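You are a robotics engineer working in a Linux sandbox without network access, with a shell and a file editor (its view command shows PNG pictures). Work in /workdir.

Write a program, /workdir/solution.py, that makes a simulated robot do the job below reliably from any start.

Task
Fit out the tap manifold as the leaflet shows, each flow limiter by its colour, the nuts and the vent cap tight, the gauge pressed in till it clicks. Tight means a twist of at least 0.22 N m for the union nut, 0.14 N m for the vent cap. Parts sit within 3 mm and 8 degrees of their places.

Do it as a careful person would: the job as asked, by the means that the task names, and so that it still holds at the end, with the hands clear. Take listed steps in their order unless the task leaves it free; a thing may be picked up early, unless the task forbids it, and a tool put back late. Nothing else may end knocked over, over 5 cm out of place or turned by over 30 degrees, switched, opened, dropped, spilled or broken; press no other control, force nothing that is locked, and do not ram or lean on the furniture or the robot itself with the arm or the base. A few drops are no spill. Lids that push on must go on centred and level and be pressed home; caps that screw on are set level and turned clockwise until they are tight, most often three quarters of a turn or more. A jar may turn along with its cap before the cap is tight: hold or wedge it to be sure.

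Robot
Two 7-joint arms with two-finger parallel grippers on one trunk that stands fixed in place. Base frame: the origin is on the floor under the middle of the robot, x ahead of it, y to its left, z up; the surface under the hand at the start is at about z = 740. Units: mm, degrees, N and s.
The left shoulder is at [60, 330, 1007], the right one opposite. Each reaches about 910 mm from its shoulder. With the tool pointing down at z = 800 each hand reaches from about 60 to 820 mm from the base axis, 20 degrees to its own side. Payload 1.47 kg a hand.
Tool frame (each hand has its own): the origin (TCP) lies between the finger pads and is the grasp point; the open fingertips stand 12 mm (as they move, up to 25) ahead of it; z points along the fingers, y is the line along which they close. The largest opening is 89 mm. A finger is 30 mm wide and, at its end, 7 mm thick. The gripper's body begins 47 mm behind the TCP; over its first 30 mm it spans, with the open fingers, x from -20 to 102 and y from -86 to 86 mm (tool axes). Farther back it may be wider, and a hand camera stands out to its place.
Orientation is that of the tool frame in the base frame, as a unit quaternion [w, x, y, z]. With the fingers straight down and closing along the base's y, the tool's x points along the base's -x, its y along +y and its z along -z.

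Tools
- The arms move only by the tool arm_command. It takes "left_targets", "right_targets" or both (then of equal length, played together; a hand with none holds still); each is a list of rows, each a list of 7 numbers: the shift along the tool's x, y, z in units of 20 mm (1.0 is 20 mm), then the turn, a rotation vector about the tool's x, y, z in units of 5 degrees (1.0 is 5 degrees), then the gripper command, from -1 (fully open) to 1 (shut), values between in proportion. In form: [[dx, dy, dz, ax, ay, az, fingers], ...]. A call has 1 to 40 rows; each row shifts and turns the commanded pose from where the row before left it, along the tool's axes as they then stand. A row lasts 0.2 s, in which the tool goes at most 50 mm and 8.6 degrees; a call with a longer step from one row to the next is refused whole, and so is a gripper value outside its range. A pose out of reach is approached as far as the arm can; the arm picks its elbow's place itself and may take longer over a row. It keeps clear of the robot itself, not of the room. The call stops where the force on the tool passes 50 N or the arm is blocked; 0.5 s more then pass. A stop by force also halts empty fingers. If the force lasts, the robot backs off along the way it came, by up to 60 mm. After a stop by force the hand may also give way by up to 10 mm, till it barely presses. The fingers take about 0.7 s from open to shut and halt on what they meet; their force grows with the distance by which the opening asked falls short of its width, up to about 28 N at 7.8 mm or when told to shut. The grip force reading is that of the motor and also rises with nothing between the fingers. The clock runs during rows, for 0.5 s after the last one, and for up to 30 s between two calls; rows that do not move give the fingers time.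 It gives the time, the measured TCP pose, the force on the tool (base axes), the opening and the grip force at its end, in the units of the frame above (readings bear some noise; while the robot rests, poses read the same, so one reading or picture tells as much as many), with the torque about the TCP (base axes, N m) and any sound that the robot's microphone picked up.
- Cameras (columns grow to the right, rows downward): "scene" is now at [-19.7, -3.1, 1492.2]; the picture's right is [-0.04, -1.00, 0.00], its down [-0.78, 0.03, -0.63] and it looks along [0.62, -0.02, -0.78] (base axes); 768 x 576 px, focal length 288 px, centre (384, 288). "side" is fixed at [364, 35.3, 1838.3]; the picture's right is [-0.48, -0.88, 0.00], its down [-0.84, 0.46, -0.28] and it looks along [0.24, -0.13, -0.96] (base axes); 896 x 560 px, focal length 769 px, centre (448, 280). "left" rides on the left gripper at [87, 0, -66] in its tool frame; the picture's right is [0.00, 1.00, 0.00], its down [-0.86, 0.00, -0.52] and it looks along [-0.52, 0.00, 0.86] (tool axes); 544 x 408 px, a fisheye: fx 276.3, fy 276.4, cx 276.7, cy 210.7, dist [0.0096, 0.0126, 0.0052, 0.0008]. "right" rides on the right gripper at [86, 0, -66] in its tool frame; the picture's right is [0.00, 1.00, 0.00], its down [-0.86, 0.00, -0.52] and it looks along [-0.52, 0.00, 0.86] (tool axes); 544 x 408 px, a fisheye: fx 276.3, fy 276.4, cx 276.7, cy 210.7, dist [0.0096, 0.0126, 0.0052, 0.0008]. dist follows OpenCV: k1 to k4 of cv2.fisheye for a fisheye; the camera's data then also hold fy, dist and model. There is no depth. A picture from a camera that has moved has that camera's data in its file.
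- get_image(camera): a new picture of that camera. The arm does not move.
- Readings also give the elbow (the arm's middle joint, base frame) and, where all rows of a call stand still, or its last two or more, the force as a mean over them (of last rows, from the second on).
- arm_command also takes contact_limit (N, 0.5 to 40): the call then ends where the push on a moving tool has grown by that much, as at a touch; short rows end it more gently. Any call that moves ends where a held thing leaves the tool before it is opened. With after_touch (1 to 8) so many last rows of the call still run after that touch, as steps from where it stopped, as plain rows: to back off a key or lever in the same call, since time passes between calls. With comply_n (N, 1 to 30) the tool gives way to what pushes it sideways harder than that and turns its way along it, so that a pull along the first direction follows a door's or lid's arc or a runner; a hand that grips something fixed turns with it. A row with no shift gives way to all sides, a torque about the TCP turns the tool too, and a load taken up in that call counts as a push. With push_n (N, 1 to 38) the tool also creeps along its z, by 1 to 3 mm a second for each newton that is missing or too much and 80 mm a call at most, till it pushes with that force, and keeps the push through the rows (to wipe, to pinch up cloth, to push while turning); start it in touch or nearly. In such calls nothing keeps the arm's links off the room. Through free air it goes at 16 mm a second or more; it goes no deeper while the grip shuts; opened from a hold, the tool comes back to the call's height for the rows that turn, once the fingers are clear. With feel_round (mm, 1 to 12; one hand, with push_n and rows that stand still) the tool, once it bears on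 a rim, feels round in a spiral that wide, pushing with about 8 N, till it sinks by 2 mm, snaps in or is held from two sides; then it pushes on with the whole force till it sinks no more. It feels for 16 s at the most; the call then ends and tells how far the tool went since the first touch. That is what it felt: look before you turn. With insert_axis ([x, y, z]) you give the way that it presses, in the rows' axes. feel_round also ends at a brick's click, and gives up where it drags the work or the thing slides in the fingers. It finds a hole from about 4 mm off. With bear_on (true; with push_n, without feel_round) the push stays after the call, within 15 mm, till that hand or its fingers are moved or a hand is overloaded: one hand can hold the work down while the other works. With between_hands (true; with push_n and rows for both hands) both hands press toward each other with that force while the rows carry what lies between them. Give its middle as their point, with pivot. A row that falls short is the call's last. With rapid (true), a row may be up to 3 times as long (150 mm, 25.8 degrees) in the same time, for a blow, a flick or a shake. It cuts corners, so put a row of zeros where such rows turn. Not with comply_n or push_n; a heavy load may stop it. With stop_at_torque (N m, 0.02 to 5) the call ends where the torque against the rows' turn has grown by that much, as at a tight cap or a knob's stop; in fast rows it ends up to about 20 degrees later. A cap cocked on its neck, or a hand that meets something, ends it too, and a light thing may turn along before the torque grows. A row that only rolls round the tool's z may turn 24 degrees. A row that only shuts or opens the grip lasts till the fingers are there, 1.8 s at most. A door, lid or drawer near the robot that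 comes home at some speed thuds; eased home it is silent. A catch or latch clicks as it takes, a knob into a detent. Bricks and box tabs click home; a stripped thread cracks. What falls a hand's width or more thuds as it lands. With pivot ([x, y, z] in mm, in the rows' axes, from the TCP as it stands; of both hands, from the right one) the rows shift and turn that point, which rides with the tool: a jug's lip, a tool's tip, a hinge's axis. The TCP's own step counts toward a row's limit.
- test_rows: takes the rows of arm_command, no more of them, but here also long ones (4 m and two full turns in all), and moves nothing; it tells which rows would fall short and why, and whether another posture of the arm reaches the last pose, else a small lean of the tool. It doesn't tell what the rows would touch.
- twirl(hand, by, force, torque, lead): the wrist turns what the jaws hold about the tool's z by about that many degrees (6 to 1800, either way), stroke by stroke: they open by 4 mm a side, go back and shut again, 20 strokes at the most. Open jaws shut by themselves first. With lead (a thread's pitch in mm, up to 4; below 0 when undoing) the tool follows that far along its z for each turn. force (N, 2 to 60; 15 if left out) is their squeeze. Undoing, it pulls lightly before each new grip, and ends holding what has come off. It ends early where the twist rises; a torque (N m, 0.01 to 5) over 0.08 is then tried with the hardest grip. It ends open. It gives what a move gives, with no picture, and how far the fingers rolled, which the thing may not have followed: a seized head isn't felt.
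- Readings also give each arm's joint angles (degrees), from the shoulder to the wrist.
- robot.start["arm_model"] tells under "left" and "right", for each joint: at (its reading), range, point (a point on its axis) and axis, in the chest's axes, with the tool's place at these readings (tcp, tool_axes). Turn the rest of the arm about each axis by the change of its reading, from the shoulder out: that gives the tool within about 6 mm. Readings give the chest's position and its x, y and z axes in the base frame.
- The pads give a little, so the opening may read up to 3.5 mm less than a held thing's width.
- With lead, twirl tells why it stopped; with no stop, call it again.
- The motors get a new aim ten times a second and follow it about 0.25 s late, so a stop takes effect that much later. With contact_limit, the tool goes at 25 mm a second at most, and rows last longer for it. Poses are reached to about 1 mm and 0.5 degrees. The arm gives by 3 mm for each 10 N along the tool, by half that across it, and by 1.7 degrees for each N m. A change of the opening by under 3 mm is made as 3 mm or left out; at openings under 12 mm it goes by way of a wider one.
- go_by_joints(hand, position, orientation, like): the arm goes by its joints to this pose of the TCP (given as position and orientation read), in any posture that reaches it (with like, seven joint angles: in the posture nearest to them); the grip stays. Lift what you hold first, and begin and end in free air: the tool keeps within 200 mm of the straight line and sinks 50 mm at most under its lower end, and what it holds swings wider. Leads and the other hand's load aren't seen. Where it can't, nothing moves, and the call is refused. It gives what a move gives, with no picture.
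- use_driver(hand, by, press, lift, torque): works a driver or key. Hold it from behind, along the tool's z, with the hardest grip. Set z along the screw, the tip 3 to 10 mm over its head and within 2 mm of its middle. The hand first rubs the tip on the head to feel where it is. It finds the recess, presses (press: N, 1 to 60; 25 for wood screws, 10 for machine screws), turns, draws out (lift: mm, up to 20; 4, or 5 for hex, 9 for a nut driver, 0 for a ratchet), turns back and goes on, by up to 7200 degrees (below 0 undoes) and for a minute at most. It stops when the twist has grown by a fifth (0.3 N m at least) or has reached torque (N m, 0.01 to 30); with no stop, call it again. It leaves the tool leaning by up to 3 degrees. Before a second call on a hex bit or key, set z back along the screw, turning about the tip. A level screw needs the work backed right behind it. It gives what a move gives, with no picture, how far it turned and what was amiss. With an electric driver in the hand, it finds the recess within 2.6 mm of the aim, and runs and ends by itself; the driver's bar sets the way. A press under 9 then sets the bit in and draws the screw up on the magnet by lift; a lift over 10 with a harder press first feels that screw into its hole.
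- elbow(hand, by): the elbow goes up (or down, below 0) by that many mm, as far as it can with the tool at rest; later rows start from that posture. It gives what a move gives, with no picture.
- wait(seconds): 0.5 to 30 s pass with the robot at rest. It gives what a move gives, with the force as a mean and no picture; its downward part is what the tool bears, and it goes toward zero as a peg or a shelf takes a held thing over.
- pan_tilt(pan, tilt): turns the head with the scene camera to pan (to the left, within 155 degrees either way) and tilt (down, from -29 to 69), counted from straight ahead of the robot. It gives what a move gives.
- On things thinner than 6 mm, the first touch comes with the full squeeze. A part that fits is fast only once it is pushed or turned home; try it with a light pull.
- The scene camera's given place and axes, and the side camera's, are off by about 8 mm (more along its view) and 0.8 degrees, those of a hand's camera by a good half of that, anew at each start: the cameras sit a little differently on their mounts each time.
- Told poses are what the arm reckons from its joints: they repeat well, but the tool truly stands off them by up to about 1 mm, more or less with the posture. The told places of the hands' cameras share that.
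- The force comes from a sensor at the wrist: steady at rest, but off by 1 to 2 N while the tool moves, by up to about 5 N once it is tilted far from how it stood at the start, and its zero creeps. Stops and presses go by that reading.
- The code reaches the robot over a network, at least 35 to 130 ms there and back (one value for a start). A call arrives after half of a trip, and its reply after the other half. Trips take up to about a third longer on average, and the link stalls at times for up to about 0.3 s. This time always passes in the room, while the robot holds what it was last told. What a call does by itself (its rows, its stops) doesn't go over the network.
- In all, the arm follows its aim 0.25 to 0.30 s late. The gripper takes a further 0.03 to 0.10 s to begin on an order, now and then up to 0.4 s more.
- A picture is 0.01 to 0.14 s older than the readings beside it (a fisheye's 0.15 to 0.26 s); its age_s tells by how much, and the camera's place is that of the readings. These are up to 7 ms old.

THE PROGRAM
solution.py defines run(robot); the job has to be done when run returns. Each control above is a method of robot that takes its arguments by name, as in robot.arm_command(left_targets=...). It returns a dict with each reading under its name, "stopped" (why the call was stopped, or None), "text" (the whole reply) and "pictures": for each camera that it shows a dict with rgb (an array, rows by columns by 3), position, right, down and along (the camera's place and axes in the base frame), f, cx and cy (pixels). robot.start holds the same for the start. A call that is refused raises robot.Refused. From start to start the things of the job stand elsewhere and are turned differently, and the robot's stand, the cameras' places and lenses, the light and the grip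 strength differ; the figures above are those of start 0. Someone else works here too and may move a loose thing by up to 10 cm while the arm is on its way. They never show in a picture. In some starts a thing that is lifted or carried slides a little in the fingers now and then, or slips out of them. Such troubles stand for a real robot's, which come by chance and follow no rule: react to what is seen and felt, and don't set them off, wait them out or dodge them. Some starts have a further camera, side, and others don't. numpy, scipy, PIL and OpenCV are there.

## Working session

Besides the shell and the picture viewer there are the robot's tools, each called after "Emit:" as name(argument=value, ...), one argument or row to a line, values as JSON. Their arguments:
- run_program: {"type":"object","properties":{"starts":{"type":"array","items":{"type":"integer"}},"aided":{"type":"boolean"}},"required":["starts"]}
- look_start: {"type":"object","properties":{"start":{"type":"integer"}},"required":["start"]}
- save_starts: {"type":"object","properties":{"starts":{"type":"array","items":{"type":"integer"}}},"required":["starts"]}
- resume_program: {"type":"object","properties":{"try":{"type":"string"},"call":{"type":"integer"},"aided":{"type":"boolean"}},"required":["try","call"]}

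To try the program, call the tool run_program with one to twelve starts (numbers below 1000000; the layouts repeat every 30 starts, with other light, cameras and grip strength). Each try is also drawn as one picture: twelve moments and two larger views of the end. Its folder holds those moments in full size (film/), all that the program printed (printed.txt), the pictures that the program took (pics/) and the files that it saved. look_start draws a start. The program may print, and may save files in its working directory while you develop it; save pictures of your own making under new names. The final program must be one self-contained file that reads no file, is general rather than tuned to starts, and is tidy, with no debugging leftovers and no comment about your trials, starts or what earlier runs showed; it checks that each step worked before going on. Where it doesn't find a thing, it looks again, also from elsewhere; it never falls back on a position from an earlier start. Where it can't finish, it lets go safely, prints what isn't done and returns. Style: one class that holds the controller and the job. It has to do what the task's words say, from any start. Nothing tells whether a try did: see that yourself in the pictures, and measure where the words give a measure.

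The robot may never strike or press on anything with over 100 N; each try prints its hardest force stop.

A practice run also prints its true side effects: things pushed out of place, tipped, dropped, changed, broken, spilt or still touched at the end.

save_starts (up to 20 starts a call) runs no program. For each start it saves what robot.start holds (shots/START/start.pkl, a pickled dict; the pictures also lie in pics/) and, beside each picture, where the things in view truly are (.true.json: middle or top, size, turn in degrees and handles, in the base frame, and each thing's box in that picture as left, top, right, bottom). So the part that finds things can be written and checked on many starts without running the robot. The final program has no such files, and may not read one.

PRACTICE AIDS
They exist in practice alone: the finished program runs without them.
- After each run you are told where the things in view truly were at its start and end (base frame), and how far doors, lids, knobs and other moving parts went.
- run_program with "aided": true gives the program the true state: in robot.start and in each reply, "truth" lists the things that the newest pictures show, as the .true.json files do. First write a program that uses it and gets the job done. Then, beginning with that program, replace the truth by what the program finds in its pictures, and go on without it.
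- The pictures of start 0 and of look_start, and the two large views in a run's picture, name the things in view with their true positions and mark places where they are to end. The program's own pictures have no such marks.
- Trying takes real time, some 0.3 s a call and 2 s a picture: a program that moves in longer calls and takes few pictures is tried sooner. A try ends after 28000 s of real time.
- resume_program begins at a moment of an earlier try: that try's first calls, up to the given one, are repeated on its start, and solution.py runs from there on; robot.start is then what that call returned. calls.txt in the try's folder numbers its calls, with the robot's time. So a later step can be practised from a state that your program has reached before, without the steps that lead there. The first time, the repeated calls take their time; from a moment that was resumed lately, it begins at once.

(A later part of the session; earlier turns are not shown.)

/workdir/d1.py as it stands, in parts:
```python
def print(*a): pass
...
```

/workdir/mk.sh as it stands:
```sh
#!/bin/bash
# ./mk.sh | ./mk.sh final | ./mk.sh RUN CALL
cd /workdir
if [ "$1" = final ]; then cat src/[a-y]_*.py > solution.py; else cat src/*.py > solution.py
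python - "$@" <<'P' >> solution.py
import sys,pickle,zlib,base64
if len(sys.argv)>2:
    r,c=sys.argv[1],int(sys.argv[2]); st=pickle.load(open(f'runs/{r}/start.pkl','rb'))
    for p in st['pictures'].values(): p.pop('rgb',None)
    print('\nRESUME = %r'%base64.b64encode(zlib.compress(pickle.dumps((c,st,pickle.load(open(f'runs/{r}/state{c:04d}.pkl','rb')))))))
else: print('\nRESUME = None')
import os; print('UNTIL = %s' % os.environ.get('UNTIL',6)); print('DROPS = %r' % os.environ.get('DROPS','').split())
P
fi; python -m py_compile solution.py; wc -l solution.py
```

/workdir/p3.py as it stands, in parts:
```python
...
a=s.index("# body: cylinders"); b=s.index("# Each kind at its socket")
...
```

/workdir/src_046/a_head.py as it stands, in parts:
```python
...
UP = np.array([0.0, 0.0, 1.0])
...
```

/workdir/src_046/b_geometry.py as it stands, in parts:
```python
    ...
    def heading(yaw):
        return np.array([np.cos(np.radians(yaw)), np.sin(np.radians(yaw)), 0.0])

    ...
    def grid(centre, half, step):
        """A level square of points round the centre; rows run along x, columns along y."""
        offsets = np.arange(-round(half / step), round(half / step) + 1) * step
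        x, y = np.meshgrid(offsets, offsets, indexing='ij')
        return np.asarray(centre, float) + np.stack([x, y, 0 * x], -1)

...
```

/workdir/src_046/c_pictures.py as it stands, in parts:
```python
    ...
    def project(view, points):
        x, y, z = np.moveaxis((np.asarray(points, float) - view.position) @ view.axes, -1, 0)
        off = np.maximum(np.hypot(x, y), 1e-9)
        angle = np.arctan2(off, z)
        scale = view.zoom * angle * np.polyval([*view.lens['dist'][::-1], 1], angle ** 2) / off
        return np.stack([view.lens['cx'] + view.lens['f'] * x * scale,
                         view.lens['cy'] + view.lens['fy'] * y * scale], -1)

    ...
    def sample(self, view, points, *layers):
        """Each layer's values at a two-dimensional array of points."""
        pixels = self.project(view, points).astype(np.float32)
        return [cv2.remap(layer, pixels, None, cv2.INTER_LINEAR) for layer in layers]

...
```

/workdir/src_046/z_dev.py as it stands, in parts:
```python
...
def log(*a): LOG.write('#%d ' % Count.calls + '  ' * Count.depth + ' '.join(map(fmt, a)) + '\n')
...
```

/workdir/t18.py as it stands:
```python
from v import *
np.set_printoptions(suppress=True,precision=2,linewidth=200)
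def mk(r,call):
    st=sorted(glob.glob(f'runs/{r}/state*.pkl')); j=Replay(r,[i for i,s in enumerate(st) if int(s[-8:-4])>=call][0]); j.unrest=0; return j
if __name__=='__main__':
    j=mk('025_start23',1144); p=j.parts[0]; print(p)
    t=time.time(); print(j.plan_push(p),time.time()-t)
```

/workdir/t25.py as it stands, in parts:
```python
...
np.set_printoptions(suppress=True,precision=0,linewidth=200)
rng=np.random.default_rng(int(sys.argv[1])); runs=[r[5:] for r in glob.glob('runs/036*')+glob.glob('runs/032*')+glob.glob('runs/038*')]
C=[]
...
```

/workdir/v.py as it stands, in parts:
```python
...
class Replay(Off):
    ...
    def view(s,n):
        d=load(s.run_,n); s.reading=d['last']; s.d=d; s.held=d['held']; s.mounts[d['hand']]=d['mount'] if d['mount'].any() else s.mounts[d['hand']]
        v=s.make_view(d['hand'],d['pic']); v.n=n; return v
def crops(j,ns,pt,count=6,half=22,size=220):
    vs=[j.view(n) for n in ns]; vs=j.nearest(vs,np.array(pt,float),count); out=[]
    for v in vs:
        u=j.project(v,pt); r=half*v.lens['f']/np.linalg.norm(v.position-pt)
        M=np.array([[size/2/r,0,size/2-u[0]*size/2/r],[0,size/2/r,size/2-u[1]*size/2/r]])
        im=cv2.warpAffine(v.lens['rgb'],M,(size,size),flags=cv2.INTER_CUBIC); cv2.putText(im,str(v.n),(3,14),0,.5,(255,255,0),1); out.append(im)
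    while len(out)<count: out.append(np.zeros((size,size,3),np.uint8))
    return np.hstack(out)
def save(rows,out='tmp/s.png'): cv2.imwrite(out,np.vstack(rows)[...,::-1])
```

```bash
cd /workdir && grep -E "EXAMINED (green|orange|blue)" runs/04[16]*/log.txt runs/03[38]*/log.txt runs/0{27,32,36}*/log.txt | cut -c6-150; cat src/c_pictures.py
```

```text
046_start50/log.txt:#443   EXAMINED green v112-115 True [590.5 -99.4 748. ] az 119 el 0 (green  [-1.5  2.6  0. ] tilt 90)
046_start50/log.txt:#476     EXAMINED green v117-120 True [429.4  38.3 748. ] az 0 el 90 (green  [-0.6  1.3  0. ] tilt 180)
046_start51/log.txt:#513   EXAMINED orange v134-137 True [623.   -7.9 748. ] az 0 el 0 (orange [-1.   0.1  0. ] tilt 90)
046_start51/log.txt:#546     EXAMINED orange v139-142 True [554.4 145.7 748. ] az 0 el 90 (orange [-0.6 -0.3  0. ] tilt 180)
046_start53/log.txt:#435   EXAMINED orange v110-113 True [587.   21.4 748. ] az 110 el 0 (orange [1.  0.4 0. ] tilt 90)
046_start53/log.txt:#464     EXAMINED orange v115-118 True [501.1  -0.5 748. ] az 40 el 0 (orange [1.1 0.5 0. ] tilt 90)
046_start53/log.txt:#495     EXAMINED orange v120-123 True [497.1  -1.5 748. ] az 0 el 90 (orange [0.1 0.5 0. ] tilt 0)
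046_start54/log.txt:#633   EXAMINED green v154-157 True [452.3  59.8 748. ] az 150 el 0 (green  [0.3 0.8 0. ] tilt 90)
046_start54/log.txt:#669     EXAMINED green v159-162 True [384.8 -62.8 748. ] az 40 el 0 (green  [-0.2  2.2  0. ] tilt 90)
046_start54/log.txt:#698     EXAMINED green v164-167 True [377.5 -55.9 748. ] az 0 el 90 (green  [0.5 2.1 0. ] tilt 0)
046_start55/log.txt:#594   EXAMINED green v148-151 True [625.  129.5 748. ] az 140 el 0 (green  [-1.  -1.5  0. ] tilt 90)
046_start55/log.txt:#627     EXAMINED green v153-156 True [407.8 -59.1 748. ] az 90 el 0 (green  [ 0.8 -0.1  0. ] tilt 90)
046_start55/log.txt:#657     EXAMINED green v158-161 True [554.6  33.7 748. ] az 0 el 90 (green  [-0.4 -0.3  0. ] tilt 0)
046_start56/log.txt:#603   EXAMINED green v149-152 True [501.9  69.6 748. ] az 0 el 90 (green  [0.9 0.6 0. ] tilt 180)
046_start57/log.txt:#461   EXAMINED orange v115-118 True [518.9  51.7 748. ] az 119 el 0 (orange [ 1.9 -1.3  0. ] tilt 90)
046_start57/log.txt:#490     EXAMINED orange v120-123 True [377.1 -85.3 748. ] az 0 el 90 (orange [ 0.1 -0.3  0. ] tilt 180)
046_start57/log.txt:#655   EXAMINED orange v162-165 True [427.5 -62.4 748. ] az 10 el 0 (orange [ 1.5 -1.4  0. ] tilt 90)
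046_start57/log.txt:#687     EXAMINED orange v167-170 True [528.3 -85.2 748. ] az 0 el 90 (orange [ 0.3 -1.2  0. ] tilt 180)
033_start26/log.txt:#598   EXAMINED green v147-150 True [ 572.3 -392.9  748. ] az 0 el 90 (green  [-0.7  1.1  0. ] tilt 180)
033_start28/log.txt:#455   EXAMINED green v115-118 True [ 593.6 -125.   748. ] az 0 el 90 (green  [ 0.6 -0.   0. ] tilt 0)
033_start29/log.txt:#426   EXAMINED green v109-112 True [607.9  49.3 748. ] az 130 el 0 (green  [-1.1 -0.7 -3. ] tilt 135)
033_start29/log.txt:#455     EXAMINED green v114-117 True [441.   90.4 748. ] az 140 el 0 (green  [-0.  -0.6 -2. ] tilt 134)
033_start29/log.txt:#558   EXAMINED green v142-145 True [439.7  89.9 748. ] az 140 el 0 (green  [-1.3 -0.1 -2. ] tilt 134)
033_start29/log.txt:#662   EXAMINED green v170-173 True [439.2  89.2 748. ] az 150 el 0 (green  [-0.8  0.2 -2. ] tilt 134)
033_start29/log.txt:#753   EXAMINED green v198-198 False [439.2  88.8 748. ] az 0 el 90 (green  [-0.8 -0.2 -2. ] tilt 134)
033_start29/log.txt:#771   EXAMINED green v199-202 True [439.2  89.3 748. ] az 140 el 0 (green  [-0.8  0.3 -2. ] tilt 134)
033_start29/log.txt:#875   EXAMINED green v227-230 True [438.4  87.2 748. ] az 40 el 0 (green  [-0.6 -0.8 -2. ] tilt 134)
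033_start29/log.txt:#906     EXAMINED green v232-235 True [381.7 -32.6 748. ] az 0 el 90 (green  [-1.3  0.4  0. ] tilt 180)
033_start30/log.txt:#412   EXAMINED green v107-110 True [ 545.9 -334.9  748. ] az 90 el 0 (green  [ 0.9 -0.9  0. ] tilt 90)
033_start30/log.txt:#440     EXAMINED green v112-115 True [469.7 -32.1 748. ] az 119 el 0 (green  [ 0.7 -2.1  0. ] tilt 90)
033_start30/log.txt:#473     EXAMINED green v117-120 True [493.8 -63.3 748. ] az 0 el 90 (green  [ 0.8 -1.3  0. ] tilt 180)
033_start31/log.txt:#701   EXAMINED orange v180-183 True [622.2 -40.2 748. ] az 100 el 0 (orange [-0.8 -1.2  0. ] tilt 90)
033_start31/log.txt:#737     EXAMINED orange v185-188 True [437.3  -1.7 748. ] az 130 el 0 (orange [-0.7 -0.7  0. ] tilt 90)
033_start31/log.txt:#766     EXAMINED orange v190-193 True [435.7  25.2 748. ] az 0 el 90 (orange [-1.3 -0.8  0. ] tilt 180)
033_start32/log.txt:#439   EXAMINED green v113-116 True [438.6  31.2 748. ] az 0 el 90 (green  [-0.4  0.2  0. ] tilt 0)
033_start32/log.txt:#617   EXAMINED green v167-170 True [552.3 569.  748. ] az 59 el 0
033_start35/log.txt:#415   EXAMINED orange v107-110 True [ 617.7 -292.8  748. ] az 0 el 90 (orange [ 0.7 -1.8  0. ] tilt 0)
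033_start35/log.txt:#587   EXAMINED green v149-152 True [565.5 122.4 748. ] az 0 el 90 (green  [ 0.5 -1.6  0. ] tilt 180)
038_start36/log.txt:#308   EXAMINED blue v77-80 True [595.6 -46.9 748. ] az 0 el 90 (blue f [-0.4  0.1  0. ] tilt 180)
038_start39/log.txt:#419   EXAMINED blue v107-110 True [ 524.3 -151.   748. ] az 29 el 0 (blue f [0.3 1.  0. ] tilt 90)
038_start39/log.txt:#527   EXAMINED blue v136-139 True [351.8 -28.6 748. ] az 0 el 90 (blue f [0.8 0.4 0. ] tilt 0)
038_start39/log.txt:#654   EXAMINED orange v170-173 True [601.5 225.7 748. ] az 0 el 90 (orange [0.5 0.7 0. ] tilt 0)
038_start40/log.txt:#515   EXAMINED orange v136-139 True [572.5 -10.3 748. ] az 0 el 90 (orange [-1.5 -1.3  0. ] tilt 180)
038_start41/log.txt:#319     EXAMINED green v83-83 False [ 674.8 -216.3  748. ] az 0 el 90
038_start41/log.txt:#410   EXAMINED green v108-111 True [ 585.4 -255.6  748. ] az 0 el 90 (green  [0.4 1.4 0. ] tilt 0)
038_start41/log.txt:#523   EXAMINED green v138-141 True [650.9 -20.1 748. ] az 70 el 0 (green  [-0.1  0.9  0. ] tilt 90)
038_start41/log.txt:#588     EXAMINED green v149-152 True [ 436.7 -204.5  748. ] az 0 el 90 (green  [0.7 0.5 0. ] tilt 180)
032_start75/log.txt:#368   EXAMINED green v89-92 True [581.1 147.  748. ] az 10 el 0
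032_start75/log.txt:#403     EXAMINED green v94-97 True [ 468.6 -148.3  748. ] az 0 el 90
    # ---------------------------------------------------------------- pictures

    def make_view(self, hand, picture):
        """A picture with its brightness and its colour relative to the table's, less what the hand hides."""
        axes = np.stack([picture['right'], picture['down'], picture['along']], 1)
        view = SimpleNamespace(hand=hand, lens=picture, told=(np.array(picture['position'], float), axes), hue=None)
        self.place_camera(view, self.mounts[hand])
        logs = np.log(cv2.GaussianBlur(picture['rgb'].astype(np.float32), (0, 0), 0.7) + 6)
        hidden = np.zeros(logs.shape[:2], np.uint8)
        position, attitude = self.pose(hand)
        fill = np.array(list(itertools.product(np.linspace(0, 1, 5), repeat=3)))
        for low, high in self.gripper_boxes(self.reading[hand + '_opening'])[:-3]:
            points = position + (low + fill * (high - low)) @ attitude.T
            points = points[(points - view.position) @ view.axes[:, 2] > 10]
            cv2.fillConvexPoly(hidden, cv2.convexHull(self.project(view, points).astype(np.int32)), 1)
        rows, columns = np.indices(hidden.shape)
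        in_lens = np.hypot(columns - picture['cx'], rows - picture['cy']) < 1.05 * picture['f']
        view.clear = (in_lens & (cv2.dilate(hidden, np.ones((9, 9), np.uint8)) == 0)).astype(np.uint8)
        colour = np.dstack([logs[..., 0] - logs[..., 1], logs[..., 2] - logs[..., 1], logs.mean(-1)])
        pixels = colour[::4, ::4][view.clear[::4, ::4] > 0]
        greenish = (pixels[:, 0] + pixels[:, 1] < -0.15) & (abs(pixels[:, 0] - pixels[:, 1]) < 0.45)
        colour -= np.median(pixels[greenish] if greenish.any() else pixels, 0)
        view.light = np.ascontiguousarray(colour[..., 2])
        view.chroma = colour[..., :2].astype(np.float16)
        return view

    @staticmethod
    def place_camera(view, mount):
        """Corrects the told place of the camera by the shift, turn and zoom of its mount."""
        position, axes = view.told
        view.position = position + axes @ mount[:3]
        view.axes = axes @ cv2.Rodrigues(np.radians(mount[3:6]))[0]
        view.zoom = 1 + mount[6] / 100

    @staticmethod
    def project(view, points):
        x, y, z = np.moveaxis((np.asarray(points, float) - view.position) @ view.axes, -1, 0)
        off = np.maximum(np.hypot(x, y), 1e-9)
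        angle = np.arctan2(off, z)
        scale = view.zoom * angle * np.polyval([*view.lens['dist'][::-1], 1], angle ** 2) / off
        return np.stack([view.lens['cx'] + view.lens['f'] * x * scale,
                         view.lens['cy'] + view.lens['fy'] * y * scale], -1)

    @staticmethod
    def unproject(view, pixel, height):
        """The point at this height that the pixel shows."""
        x = (pixel[0] - view.lens['cx']) / view.lens['f'] / view.zoom
        y = (pixel[1] - view.lens['cy']) / view.lens['fy'] / view.zoom
        angle = bent = max(np.hypot(x, y), 1e-9)
        for _ in range(6):
            angle = bent / np.polyval([*view.lens['dist'][::-1], 1], angle ** 2)
        ray = view.axes @ [x * np.sin(angle) / bent, y * np.sin(angle) / bent, np.cos(angle)]
        return view.position + ray * (height - view.position[2]) / min(ray[2], -1e-3)

    def sample(self, view, points, *layers):
        """Each layer's values at a two-dimensional array of points."""
        pixels = self.project(view, points).astype(np.float32)
        return [cv2.remap(layer, pixels, None, cv2.INTER_LINEAR) for layer in layers]

    @staticmethod
    def hue(view, name):
        """How far each pixel is of this hue, from 0 to 1; 'any' is all that differs from the table."""
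        if view.hue != name:
            red, blue = np.moveaxis(view.chroma, -1, 0).astype(np.float32)
            strength, direction = np.hypot(red, blue), np.degrees(np.arctan2(blue, red))

            def share(hue):
                middle, spread, full = HUES[hue]
                off = abs((direction - middle + 180) % 360 - 180) / spread
                return np.clip((strength / full - 0.3) / 0.7, 0, 1) * np.clip(2.5 - 2 * off, 0, 1)

            if name == 'any':
                layer = np.maximum((strength - 0.07) / 0.08, (view.light - 0.3) / 0.2)
            elif name == 'grey and brass':
                layer = np.maximum(np.minimum(share('steel'), (0.65 - strength) / 0.15), share('brass'))
            elif name == 'white':
                layer = np.minimum(share('steel'), view.light / 0.2 + 0.25)
            else:
                layer = share(name)
            view.hue, view.layer = name, np.clip(layer, 0, 1).astype(np.float32)
        return view.layer

    def match_outline(self, view, layer, body, foot, axes=np.eye(3), slack=6.0):
        """Fits the outline of a turned body to a layer; gives the score and the foot, or None if out of view."""
        middle = foot + axes[:, 2] * body[-1][1] / 2
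        scale = view.lens['f'] / np.linalg.norm(middle - view.position)
        hulls = [self.project(view, foot + np.vstack([self.circle(radius) + z * UP for z in ends]) @ axes.T)
                 for *ends, radius in body]
        band, reach = int(np.ceil(4 * scale)), int(np.ceil(slack * scale))
        low = np.floor(np.vstack(hulls).min(0)).astype(int) - band - 1
        high = np.ceil(np.vstack(hulls).max(0)).astype(int) + band + 2
        if min(low - reach) < 0 or (high + reach > layer.shape[::-1]).any():
            return None
        inside = np.zeros((high - low)[::-1], np.uint8)
        for hull in hulls:
            cv2.fillConvexPoly(inside, cv2.convexHull(((hull - low) * 16).astype(np.int32)), 1, shift=4)
        if view.clear[low[1]:high[1], low[0]:high[0]][inside > 0].mean() < 0.9:
            return None
        outside = cv2.dilate(inside, cv2.getStructuringElement(cv2.MORPH_ELLIPSE, (2 * band + 1,) * 2)) - inside
        weights = (inside / inside.sum() - outside / outside.sum()).astype(np.float32)
        window = np.s_[low[1] - reach:high[1] + reach, low[0] - reach:high[0] + reach]
        _, score, _, best = cv2.minMaxLoc(cv2.matchTemplate(layer[window] * view.clear[window], weights, cv2.TM_CCORR))
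        found = self.unproject(view, self.project(view, middle) + best - reach, middle[2])
        return score, foot + found - middle

    def match_circles(self, view, centre, marks, slack=3.0, layer=None, axes=np.eye(3)):
        """Fits concentric edges round the axes' z near the centre; gives the score (1 at best) and their centre."""
        step = 0.25
        size = max(radius for radius, _ in marks) + 2
        points = centre + self.grid((0, 0, 0), size + slack, step) @ axes.T
        patch, = self.sample(view, points, view.light if layer is None else layer)
        slopes = [ndimage.gaussian_filter(patch, 0.4 / step, order=order) / step for order in ((1, 0), (0, 1))]
        steepness = np.hypot(np.hypot(*slopes), 0.12)
        offsets = self.grid((0, 0, 0), size, step)
        distance = np.maximum(self.apart(offsets, (0, 0, 0)), step)
        rings = [(np.exp(-((distance - radius) / 0.6) ** 2), sign) for radius, sign in marks]
        weights = sum(sign * ring / ring.sum() for ring, sign in rings) / len(marks)
        scores = sum(cv2.matchTemplate(slope / steepness, (weights * offsets[..., axis] / distance).astype(np.float32),
                                       cv2.TM_CCORR) for axis, slope in enumerate(slopes))
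        peak = np.maximum(scores - scores.max() + 0.1 * abs(scores.max()) + 1e-6, 0)
        labels, _ = ndimage.label(peak)
        middle = np.array(ndimage.center_of_mass(peak, labels, labels.flat[scores.argmax()]))
        return float(scores.max()), centre + axes[:, :2] @ (middle - (len(scores) - 1) / 2) * step
```

```bash
cd /workdir && python - <<'P'
from t18 import *
rows=[]
for r,ns,pt in (('046_start57',range(115,119),(518.9,51.7,748)),('046_start57',range(120,124),(377.1,-85.3,748)),('046_start53',range(115,119),(501.1,-0.5,748)),('046_start53',range(120,124),(497.1,-1.5,748)),('046_start50',range(117,121),(429.4,38.3,748)),('046_start55',range(158,162),(554.6,33.7,748))):
    j=Replay(r,1); rows.append(crops(j,ns,pt,count=4,half=17,size=240))
save([np.hstack(rows[0:1]+rows[2:3]),np.hstack(rows[1:2]+rows[3:4]),np.hstack(rows[4:6])])
P
```

```text
(no output)
```

View /workdir/tmp/s.png

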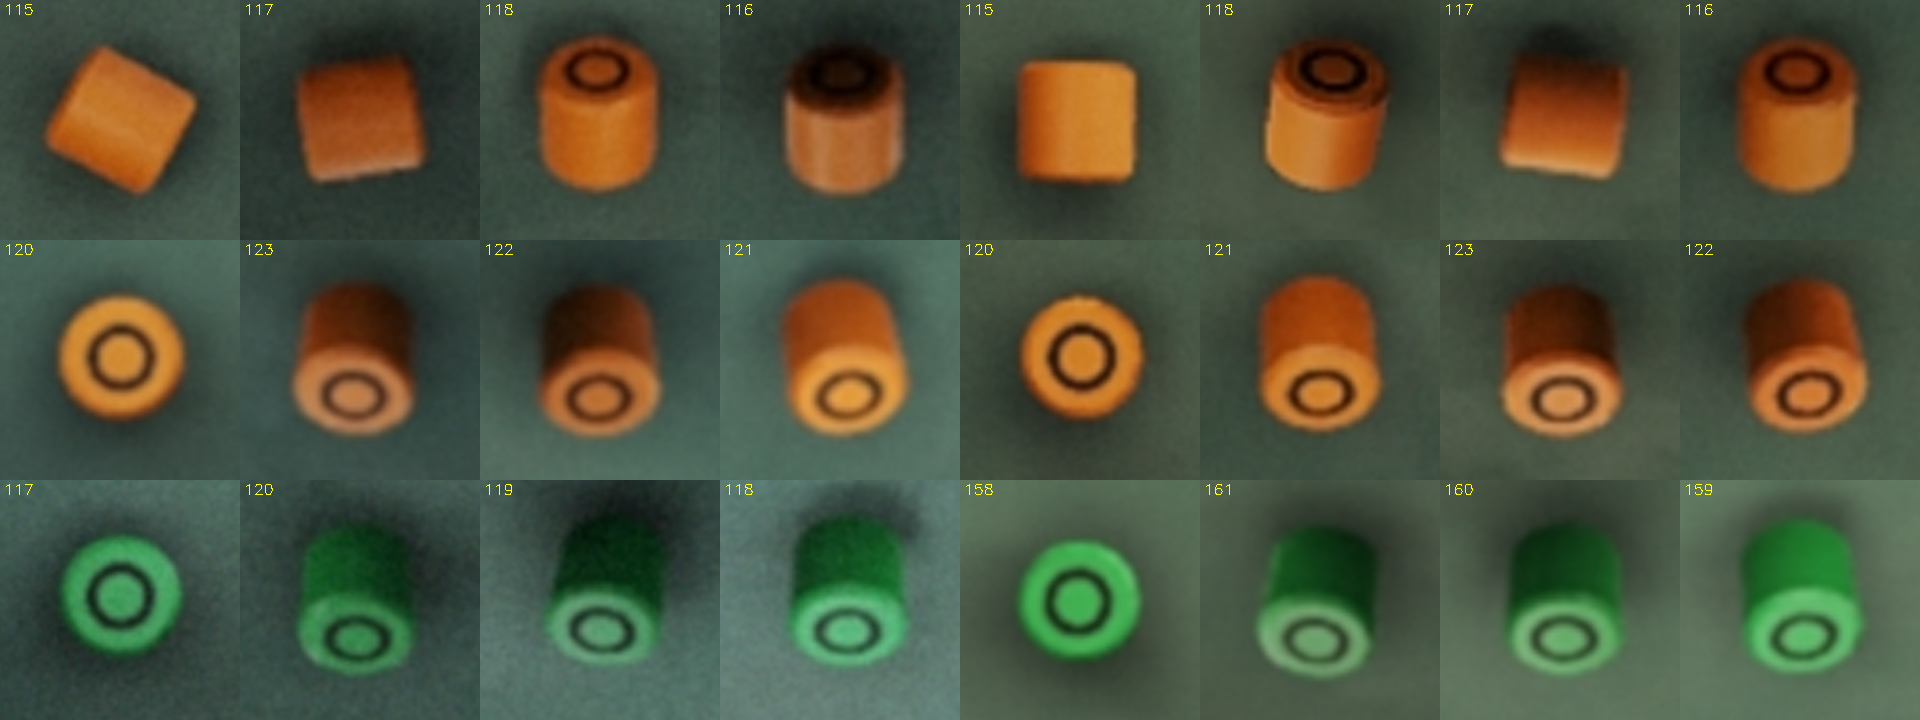

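```bash
cd /workdir && python - <<'P'
from t18 import *
import re
rows=[]; ims=[]
for r in sorted(glob.glob('runs/046*')+glob.glob('runs/038*')+glob.glob('runs/033*')):
    for m in re.finditer(r'EXAMINED (green|orange|blue) v(\d+)-(\d+) True \[(.*?)\] az (-?\d+) el 0 .*tilt 90',open(r+'/log.txt').read()):
        try: j=Replay(r[5:],1); v=j.view(int(m[2]))
        except Exception as e: continue
        c=np.array(m[4].split(),float); a=j.heading(float(m[5])); A=np.stack([np.cross(a,UP),a,UP],1)
        pts=c+j.grid((0,0,0),12,0.08)@A.T
        im,=j.sample(v,pts,v.lens['rgb']) if 0 else [cv2.remap(v.lens['rgb'],j.project(v,pts).astype(np.float32),None,cv2.INTER_CUBIC)]
        cv2.putText(im,r[5:]+' '+m[2],(3,14),0,.5,(255,255,0),1); ims.append(im)
ims=ims[:18]
while len(ims)%6: ims.append(0*ims[0])
save([np.hstack(ims[i:i+6]) for i in range(0,len(ims),6)])
P
```

```text
(no output)
```

View /workdir/tmp/s.png

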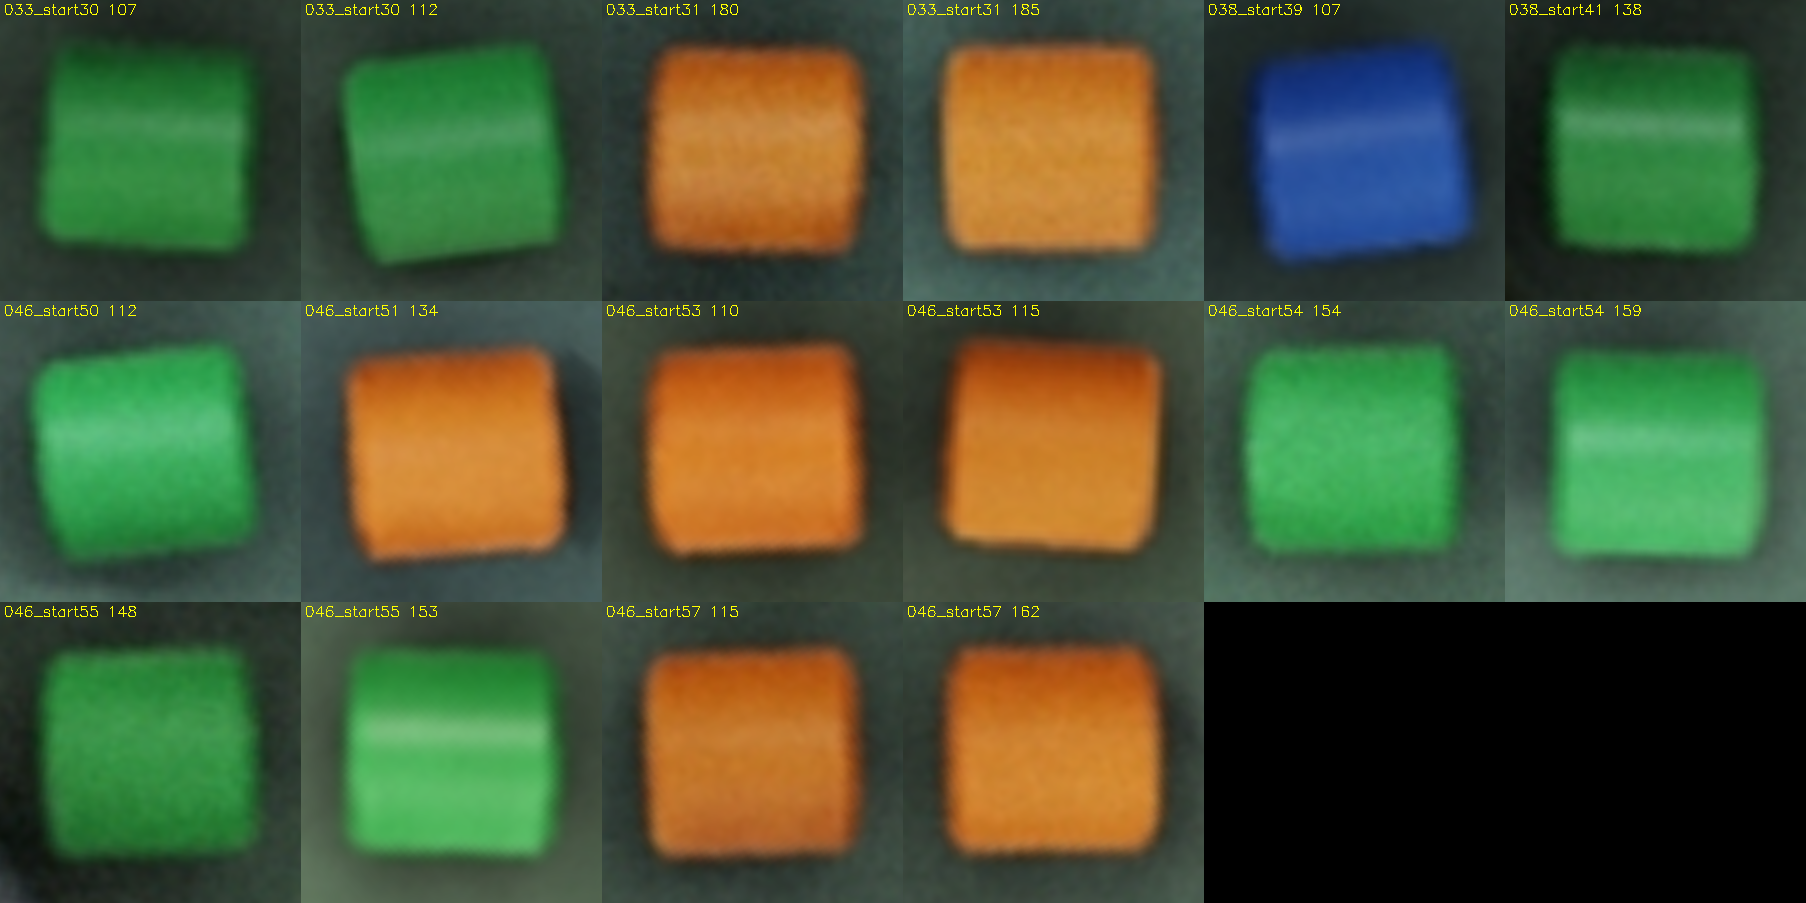

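```bash
cd /workdir && cat src/d_finding.py
```

```text
    # ---------------------------------------------------------------- finding things

    def mosaic(self, views, height, step, layer_of, steepest=45):
        """The mean over the views of a layer on a level plane of the work area."""
        points = self.area_grid(height, step)
        total, weight = 0, 1e-3
        for view in views:
            values, clear = self.sample(view, points, layer_of(view), view.clear)
            slant = self.apart(points, view.position) / (view.position[2] - height) / np.tan(np.radians(steepest))
            share = clear * np.clip(1.5 - slant, 0.01, 1)
            total, weight = total + share * values, weight + share
        return points, (total / weight).astype(np.float32)

    @staticmethod
    def blob_filter(image, radius):
        """The mean over a disc less the mean over the band round it."""
        size = int(radius * 1.5) + 2
        distance = np.hypot(*np.mgrid[-size:size + 1, -size:size + 1])
        disc, band = distance <= radius, (distance > radius) & (distance <= size)
        return cv2.filter2D(image, -1, (disc / disc.sum() - band / band.sum()).astype(np.float32))

    def find_manifold(self, views):
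        """The six sockets: a row of four dark bores in brass, with a smaller bore at the gauge's end."""
        step = 2.0
        points, brass = self.mosaic(views, TABLE + SOCKET_HEIGHTS[1], step, lambda view: self.hue(view, 'brass'))
        _, dark = self.mosaic(views, TABLE + SOCKET_HEIGHTS[1], step, lambda view: np.clip(-view.light - 0.4, 0, 1))
        bores = np.maximum(self.blob_filter(dark, PORT_BORE / step) * cv2.blur(brass, (15, 15)), 0)
        bores = np.sqrt(cv2.dilate(bores, np.ones((3, 3), np.uint8)))
        places = (np.arange(6) - 2.5) * SOCKET_PITCH
        best = (0, None, None)
        for yaw in range(0, 180, 2):
            shifts = np.round(np.outer(places[1:5], self.heading(yaw)[:2]) / step).astype(int)
            row = np.mean([np.roll(bores, -shift, (0, 1)) for shift in shifts], 0)
            if row.max() > best[0]:
                best = (row.max(), points.reshape(-1, 3)[row.argmax()], yaw)
        score, centre, yaw = best
        if score < 0.2:
            return None
        heights = np.outer(TABLE + np.array(SOCKET_HEIGHTS), UP)
        rows = [centre * [1, 1, 0] + np.outer(way * places + shift * SOCKET_PITCH, self.heading(yaw)) + heights
                for way in (1, -1) for shift in (-1, 0, 1)]
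        return max(rows, key=lambda sockets: self.match_sockets(views, sockets))

    def match_sockets(self, views, sockets):
        """How well the views show the gauge's bore, the four ports' bores and the vent's brass at these places."""
        total = 0
        for socket, bore in zip(sockets, (GAUGE_BORE, *[PORT_BORE] * 4, None)):
            scores = [self.match_circles(view, socket, [(bore, 1)], 8)[0] if bore else
                      self.sample(view, self.grid(socket, 10, 2), self.hue(view, 'brass'))[0].mean()
                      for view in self.nearest(views, socket, 3)]
            total += np.median(scores or [0])
        return total

    def nearest(self, views, point, count):
        """The views that show the point most nearly from above."""
        seen = [view for view in views if self.sample(view, self.grid(point, 12, 12), view.clear)[0].min() > 0.5]
        return sorted(seen, key=lambda view: self.apart(view.position, point))[:count]

    def on_leaflet(self, leaflet, across, up):
        """Points of the leaflet (x, y and yaw of its foot's middle), to the right of and up from that middle."""
        lean = np.radians(LEAFLET_LEAN)
        slope = self.heading(leaflet[2]) * np.sin(lean) + UP * np.cos(lean)
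        return (np.array([leaflet[0], leaflet[1], TABLE + 4]) + np.multiply.outer(across, self.heading(leaflet[2] - 90))
                + np.multiply.outer(up, slope))

    def find_leaflet(self, views):
        """The leaflet's foot: the near edge of the white sheet behind the manifold."""
        step, half = 3.0, LEAFLET_WIDTH / 2
        middle = self.sockets.mean(0)
        views = [view for view in views if view.position[0] > middle[0] - 20]
        points, white = self.mosaic(views, TABLE + 4, step, lambda view: self.hue(view, 'steel'))
        behind = (points[..., 0] > middle[0] + 40) & (abs(points[..., 1] - middle[1]) < half)
        offsets = self.grid((0, 0, 0), half + 45, step)
        best = (0, None)
        for yaw in np.arange(-30, 30.1, 1.5):
            depth, across = offsets @ self.heading(yaw), abs(offsets @ self.heading(yaw - 90))
            sheet = (depth > 0) & (depth < 12) & (across < half)
            before = (depth < 0) & (depth > -12) & (across < half)
            beside = (depth > 0) & (depth < 12) & (across > half) & (across < half + 25)
            weights = sheet / sheet.sum() - before / before.sum() - 0.2 * beside / beside.sum()
            scores = cv2.filter2D(white, -1, weights.astype(np.float32), borderType=cv2.BORDER_CONSTANT) * behind
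            if scores.max() > best[0]:
                best = (scores.max(), np.append(points.reshape(-1, 3)[scores.argmax(), :2], yaw))
        return best[1] if best[0] > 0.4 else None

    def manifold_axes(self):
        along = (self.sockets[5] - self.sockets[0]) * [1, 1, 0]
        along /= np.linalg.norm(along)
        return np.array([along, np.cross(UP, along)])

    def on_manifold(self, points, half_width):
        along, across = np.moveaxis((points - self.sockets.mean(0)) @ self.manifold_axes().T, -1, 0)
        return (abs(along) < max(212, 165 + half_width)) & (abs(across) < half_width)

    def under_leaflet(self, points, margin=0.0):
        offset = points - self.on_leaflet(self.leaflet, 0, 0)
        return ((offset @ self.heading(self.leaflet[2]) > -margin)
                & (abs(offset @ self.heading(self.leaflet[2] - 90)) < LEAFLET_WIDTH / 2 + margin))

    def match_part(self, view, kind, foot, slack=6.0):
        """Fits an upright part's outline; of the gauge, that of its white dial."""
        if kind == 'gauge':
            return self.match_outline(view, self.hue(view, 'white'), [(41, 42, 20)], foot, slack=slack)
        return self.match_outline(view, self.hue(view, KINDS[kind].hue), KINDS[kind].body, foot, slack=slack)

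    def resting_axes(self, kind, step):
        """The ways in which a part's axis can point when it has come to rest."""
        return [UP, -UP] + [self.direction(azimuth, elevation)
                            for elevation in KINDS[kind].lies for azimuth in range(0, 360, step)]

    def match_resting(self, view, kind, place, axis, slack):
        """Fits the outline of a part that rests near the place with this axis; gives the score and the foot."""
        foot, layer = self.resting(kind, place, axis), self.hue(view, TOPPLED_HUES.get(kind, KINDS[kind].hue))
        return self.match_outline(view, layer, KINDS[kind].body, foot, self.frame(axis), slack) or (0, foot)

    def match_ends(self, views, kind, foot, axis):
        """How much the circles on the part's ends speak for this pose. A lying nut's bores shine; others are dark."""
        spec, evidence = KINDS[kind], 0
        way = -1 if kind == 'nut' and abs(axis[2]) < 0.5 else 1
        ends = (foot, -axis, spec.under), (foot + axis * self.height(kind), axis, spec.marks)
        for view, (centre, outward, marks) in itertools.product(views, ends):
            sight = view.position - centre
            inner = [(radius, way * sign) for radius, sign in marks if radius < self.widest(kind)[2] - 1]
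            if inner and sight @ outward > 0.45 * np.linalg.norm(sight):
                evidence += self.match_circles(view, centre, inner, 2.5, axes=self.frame(axis))[0] - 0.3
        return evidence

    def agree(self, fits):
        """The joint score and place of the best three fits of one part in different views."""
        scores, feet = map(np.array, zip(*sorted(fits, key=lambda fit: -fit[0])[:3]))
        foot = np.average(feet, 0, np.maximum(scores, 0.01))
        return scores.mean() - 0.02 * self.apart(feet, foot).mean() - 0.05 * (3 - len(scores)), foot

    def find_parts(self, views, kinds):
        """All upright parts on the table: blobs of their hue whose outlines fit in several views."""
        step, found = 2.0, []
        for kind in kinds:
            _, top, radius = self.widest(kind)
            points, plane = self.mosaic(views, TABLE + top - 3, step, lambda view: self.hue(view, KINDS[kind].hue))
            blobs = self.blob_filter(plane, radius / step)
            peaks = (blobs > 0.15) & (blobs == ndimage.maximum_filter(blobs, 9))
            peaks &= ~self.on_manifold(points, 20) & ~self.under_leaflet(points)
            for point in points[peaks]:
                foot = self.resting(kind, point, UP)
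                fits = [self.match_part(view, kind, foot) for view in self.nearest(views, point, 4)]
                if any(fits):
                    score, foot = self.agree(list(filter(None, fits)))
                    found.append(SimpleNamespace(kind=kind, foot=foot, axis=UP, score=score))
        parts = []
        for part in sorted(found, key=lambda part: -part.score):
            if part.score > 0.2 and all(self.apart(part.foot, other.foot) > 18 for other in parts):
                parts.append(part)
        return parts

    def likeness(self, views, part):
        """How well the part's outline and the circles on its ends fit the views that are nearest to it."""
        middle = self.middle(part)
        near = self.nearest(views, middle, 3)
        if not near:
            return 0
        score, foot = self.agree([self.match_resting(view, part.kind, middle, part.axis, 5) for view in near])
        return max(score, 0) + 0.15 * max(self.match_ends(near, part.kind, foot, part.axis), 0)

    def novelty(self, views, part):
        """How much better the part fits these views than the first survey, unless a part stood there then.

        Far from where any part stood it counts for less: the things there are someone else's."""
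        distance = min((self.apart(place, self.middle(part)) for place in self.first_places), default=0)
        before = self.likeness(self.first_views, part) if distance > 30 else 0
        return self.likeness(views, part) - before - np.clip((distance - 150) / 1000, 0, 0.12)

    def find_strays(self, views, kind, least):
        """Where a missing part may have come to rest, in any way up; the likeliest first."""
        step, radius, found = 2.0, self.widest(kind)[2], self.find_parts(views, [kind])
        hue = TOPPLED_HUES.get(kind, KINDS[kind].hue)
        points, plane = self.mosaic(views, TABLE + radius + 4, step, lambda view: self.hue(view, hue))
        blobs = self.blob_filter(plane, radius / step)
        peaks = (blobs > 0.15) & (blobs == ndimage.maximum_filter(blobs, 9))
        for point in points[peaks & ~self.on_manifold(points, 20) & ~self.under_leaflet(points)]:
            near, guesses = self.nearest(views, point, 3), []
            for axis in self.resting_axes(kind, 30) if near else ():
                score, foot = self.agree([self.match_resting(view, kind, point, axis, 9) for view in near])
                guesses.append(SimpleNamespace(kind=kind, foot=foot, axis=axis, score=score))
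            found += sorted(guesses, key=lambda part: -part.score)[:1]
        found = [part for part in found if part.score > 0.25
                 and all(self.apart(place, self.middle(part)) > 8 for place in self.phantoms)]
        for part in found:
            part.score = self.novelty(views, part)
        return sorted((part for part in found if part.score > least), key=lambda part: -part.score)

    def find_scenery(self, views, parts):
        """Points that fill all else that stands on the table: what no view sees the table through."""
        solid, filled = True, []
        for height in range(6, 90, 7):
            points, share = self.mosaic(views, TABLE + height, 4.0, lambda view: self.hue(view, 'any'))
            solid = solid & (share > 0.93)
            filled.append(solid)
        other = filled[1] & ~self.on_manifold(points, 52) & ~self.under_leaflet(points, 10)
        for part in parts:
            reach = np.hypot(self.widest(part.kind)[2], self.height(part.kind) / 2 * np.hypot(*part.axis[:2]))
            other &= self.apart(points, self.middle(part)) > reach + 6
        layers = [layer & other for layer in filled] + [np.zeros_like(other)]
        shells = [points[layer & ~ndimage.binary_erosion(layer & above)] * [1, 1, 0] + (TABLE + 6 + 7 * level) * UP
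                  for level, (layer, above) in enumerate(zip(layers, layers[1:]))]
        return np.vstack(shells)

    def calibrate(self, hand, views):
        """Fits this hand's camera mount, and the manifold's place, to the port bores in its views."""
        views = [view for view in views if view.hand == hand]
        middle = self.sockets.mean(0) * [1, 1, 0]

        def sockets_of(guess):
            return middle + np.append(guess[7:9], 0) + (self.sockets - middle) @ self.about_vertical(guess[9]).T

        def misses(guess):
            for view in views:
                self.place_camera(view, guess[:7])
            sockets = sockets_of(guess)
            pixels = [self.project(view, sockets[port]) - pixel for view, port, pixel in sightings]
            return np.concatenate([*pixels, guess[:7] / [8, 8, 8, 1.2, 1.2, 1.2, 1]])

        guess = np.append(self.mounts[hand], (0, 0, 0))
        for slack in (14, 4):
            sightings = []
            for view, port in itertools.product(views, range(1, 5)):
                bore = sockets_of(guess)[port]
                if self.nearest([view], bore, 1) and self.apart(view.position, bore) < 0.8 * (view.position - bore)[2]:
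                    score, centre = self.match_circles(view, bore, [(PORT_BORE, 1)], slack)
                    if score > 0.5:
                        sightings.append((view, port, self.project(view, centre)))
            if len(sightings) < 6:
                raise Setback(f'the {hand} camera does not see the ports')
            guess = least_squares(misses, guess, loss='soft_l1', f_scale=0.7).x
            misses(guess)
        self.mounts[hand], self.own_sockets[hand] = guess[:7], sockets_of(guess)

    def leaflet_tints(self, view):
        """How strongly the leaflet draws each colour over each tap; all zero where its key is not seen."""
        step = 0.5
        across, up = np.meshgrid(np.arange(70, 225, step), np.arange(205, 300, step), indexing='ij')
        patch, = self.sample(view, self.on_leaflet(self.leaflet, across, up), view.lens['rgb'])
        logs = np.log(patch.astype(np.float32) + 6)
        logs -= np.median(logs, (0, 1))
        chroma = logs - logs.mean(-1, keepdims=True)
        tints = {'blue': chroma[..., 2] - chroma[..., :2].max(-1), 'orange': chroma[..., 0] - chroma[..., 1:].max(-1),
                 'green': chroma[..., 1] - chroma[..., ::2].max(-1)}

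        def around(colour, place, size, reach):
            layer = ndimage.gaussian_filter(tints[colour], size / step)
            cell = np.subtract(place, (across[0, 0], up[0, 0])) / step
            offsets = np.mgrid[-reach:reach + 0.1:step, -reach:reach + 0.1:step] / step
            return ndimage.map_coordinates(layer, offsets + cell[:, None, None], order=1)

        key = np.min([around(colour, place, 3, 25) for colour, place in LEAFLET_KEY.items()], 0)
        shift = np.array(np.unravel_index(key.argmax(), key.shape)) * step - 25
        return (key.max() > 0.08) * np.array([[around(colour, shift + place, 1.2, 1).mean() for colour in COLOURS]
                                              for place in LEAFLET_TAPS])
```

```bash
cd /workdir && ./mk.sh final && awk 'length>120' solution.py; python - <<'P'
import ast,re
s=open('solution.py').read(); t=ast.parse(s)
names=[n.name for n in ast.walk(t) if isinstance(n,ast.FunctionDef)]
print('unused methods',[n for n in names if len(re.findall(r'\b'+n+r'\b',s))<2])
G=[x.id for n in t.body if isinstance(n,ast.Assign) for tt in n.targets for x in ast.walk(tt) if isinstance(x,ast.Name)]
print('unused consts',[n for n in G if len(re.findall(r'\b'+n+r'\b',s))<2])
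for f in ast.walk(t):
    if isinstance(f,ast.FunctionDef):
        st={x.id for x in ast.walk(f) if isinstance(x,ast.Name) and isinstance(x.ctx,ast.Store)}|{a.arg for a in f.args.args}
        ld={x.id for x in ast.walk(f) if isinstance(x,ast.Name) and isinstance(x.ctx,ast.Load)}
        u=st-ld-{'_','self','cls'}
        if u: print(f.name,u)
print(re.findall(r'open\(|pickle|truth|start0|sleep',s))
P
python -m pyflakes solution.py 2>&1 | head
```

```text
1622 solution.py
unused methods ['__init__']
unused consts []
[]
python3.13: No module named pyflakes
```

```bash
cd /workdir && cp solution.py tmp/final_A.py && cp -r src src_048 && md5sum solution.py && ls runs | sed 's/.*start//' | sort -n | uniq | tr '\n' ' '
```

```text
dc6db852cd9d1d54ab5db668e6dd581d  solution.py
2 3 4 5 6 7 8 9 10 11 12 13 14 15 16 17 18 19 20 21 22 23 24 25 26 27 28 29 30 31 32 35 36 37 38 39 40 41 42 43 44 45 46 47 48 49 50 51 52 53 54 55 56 57 60 61 62 63 64 65 66 67 68 69 70 71 72 73 74 75 76 77 78 79 80 81 82 83 93 94 
```

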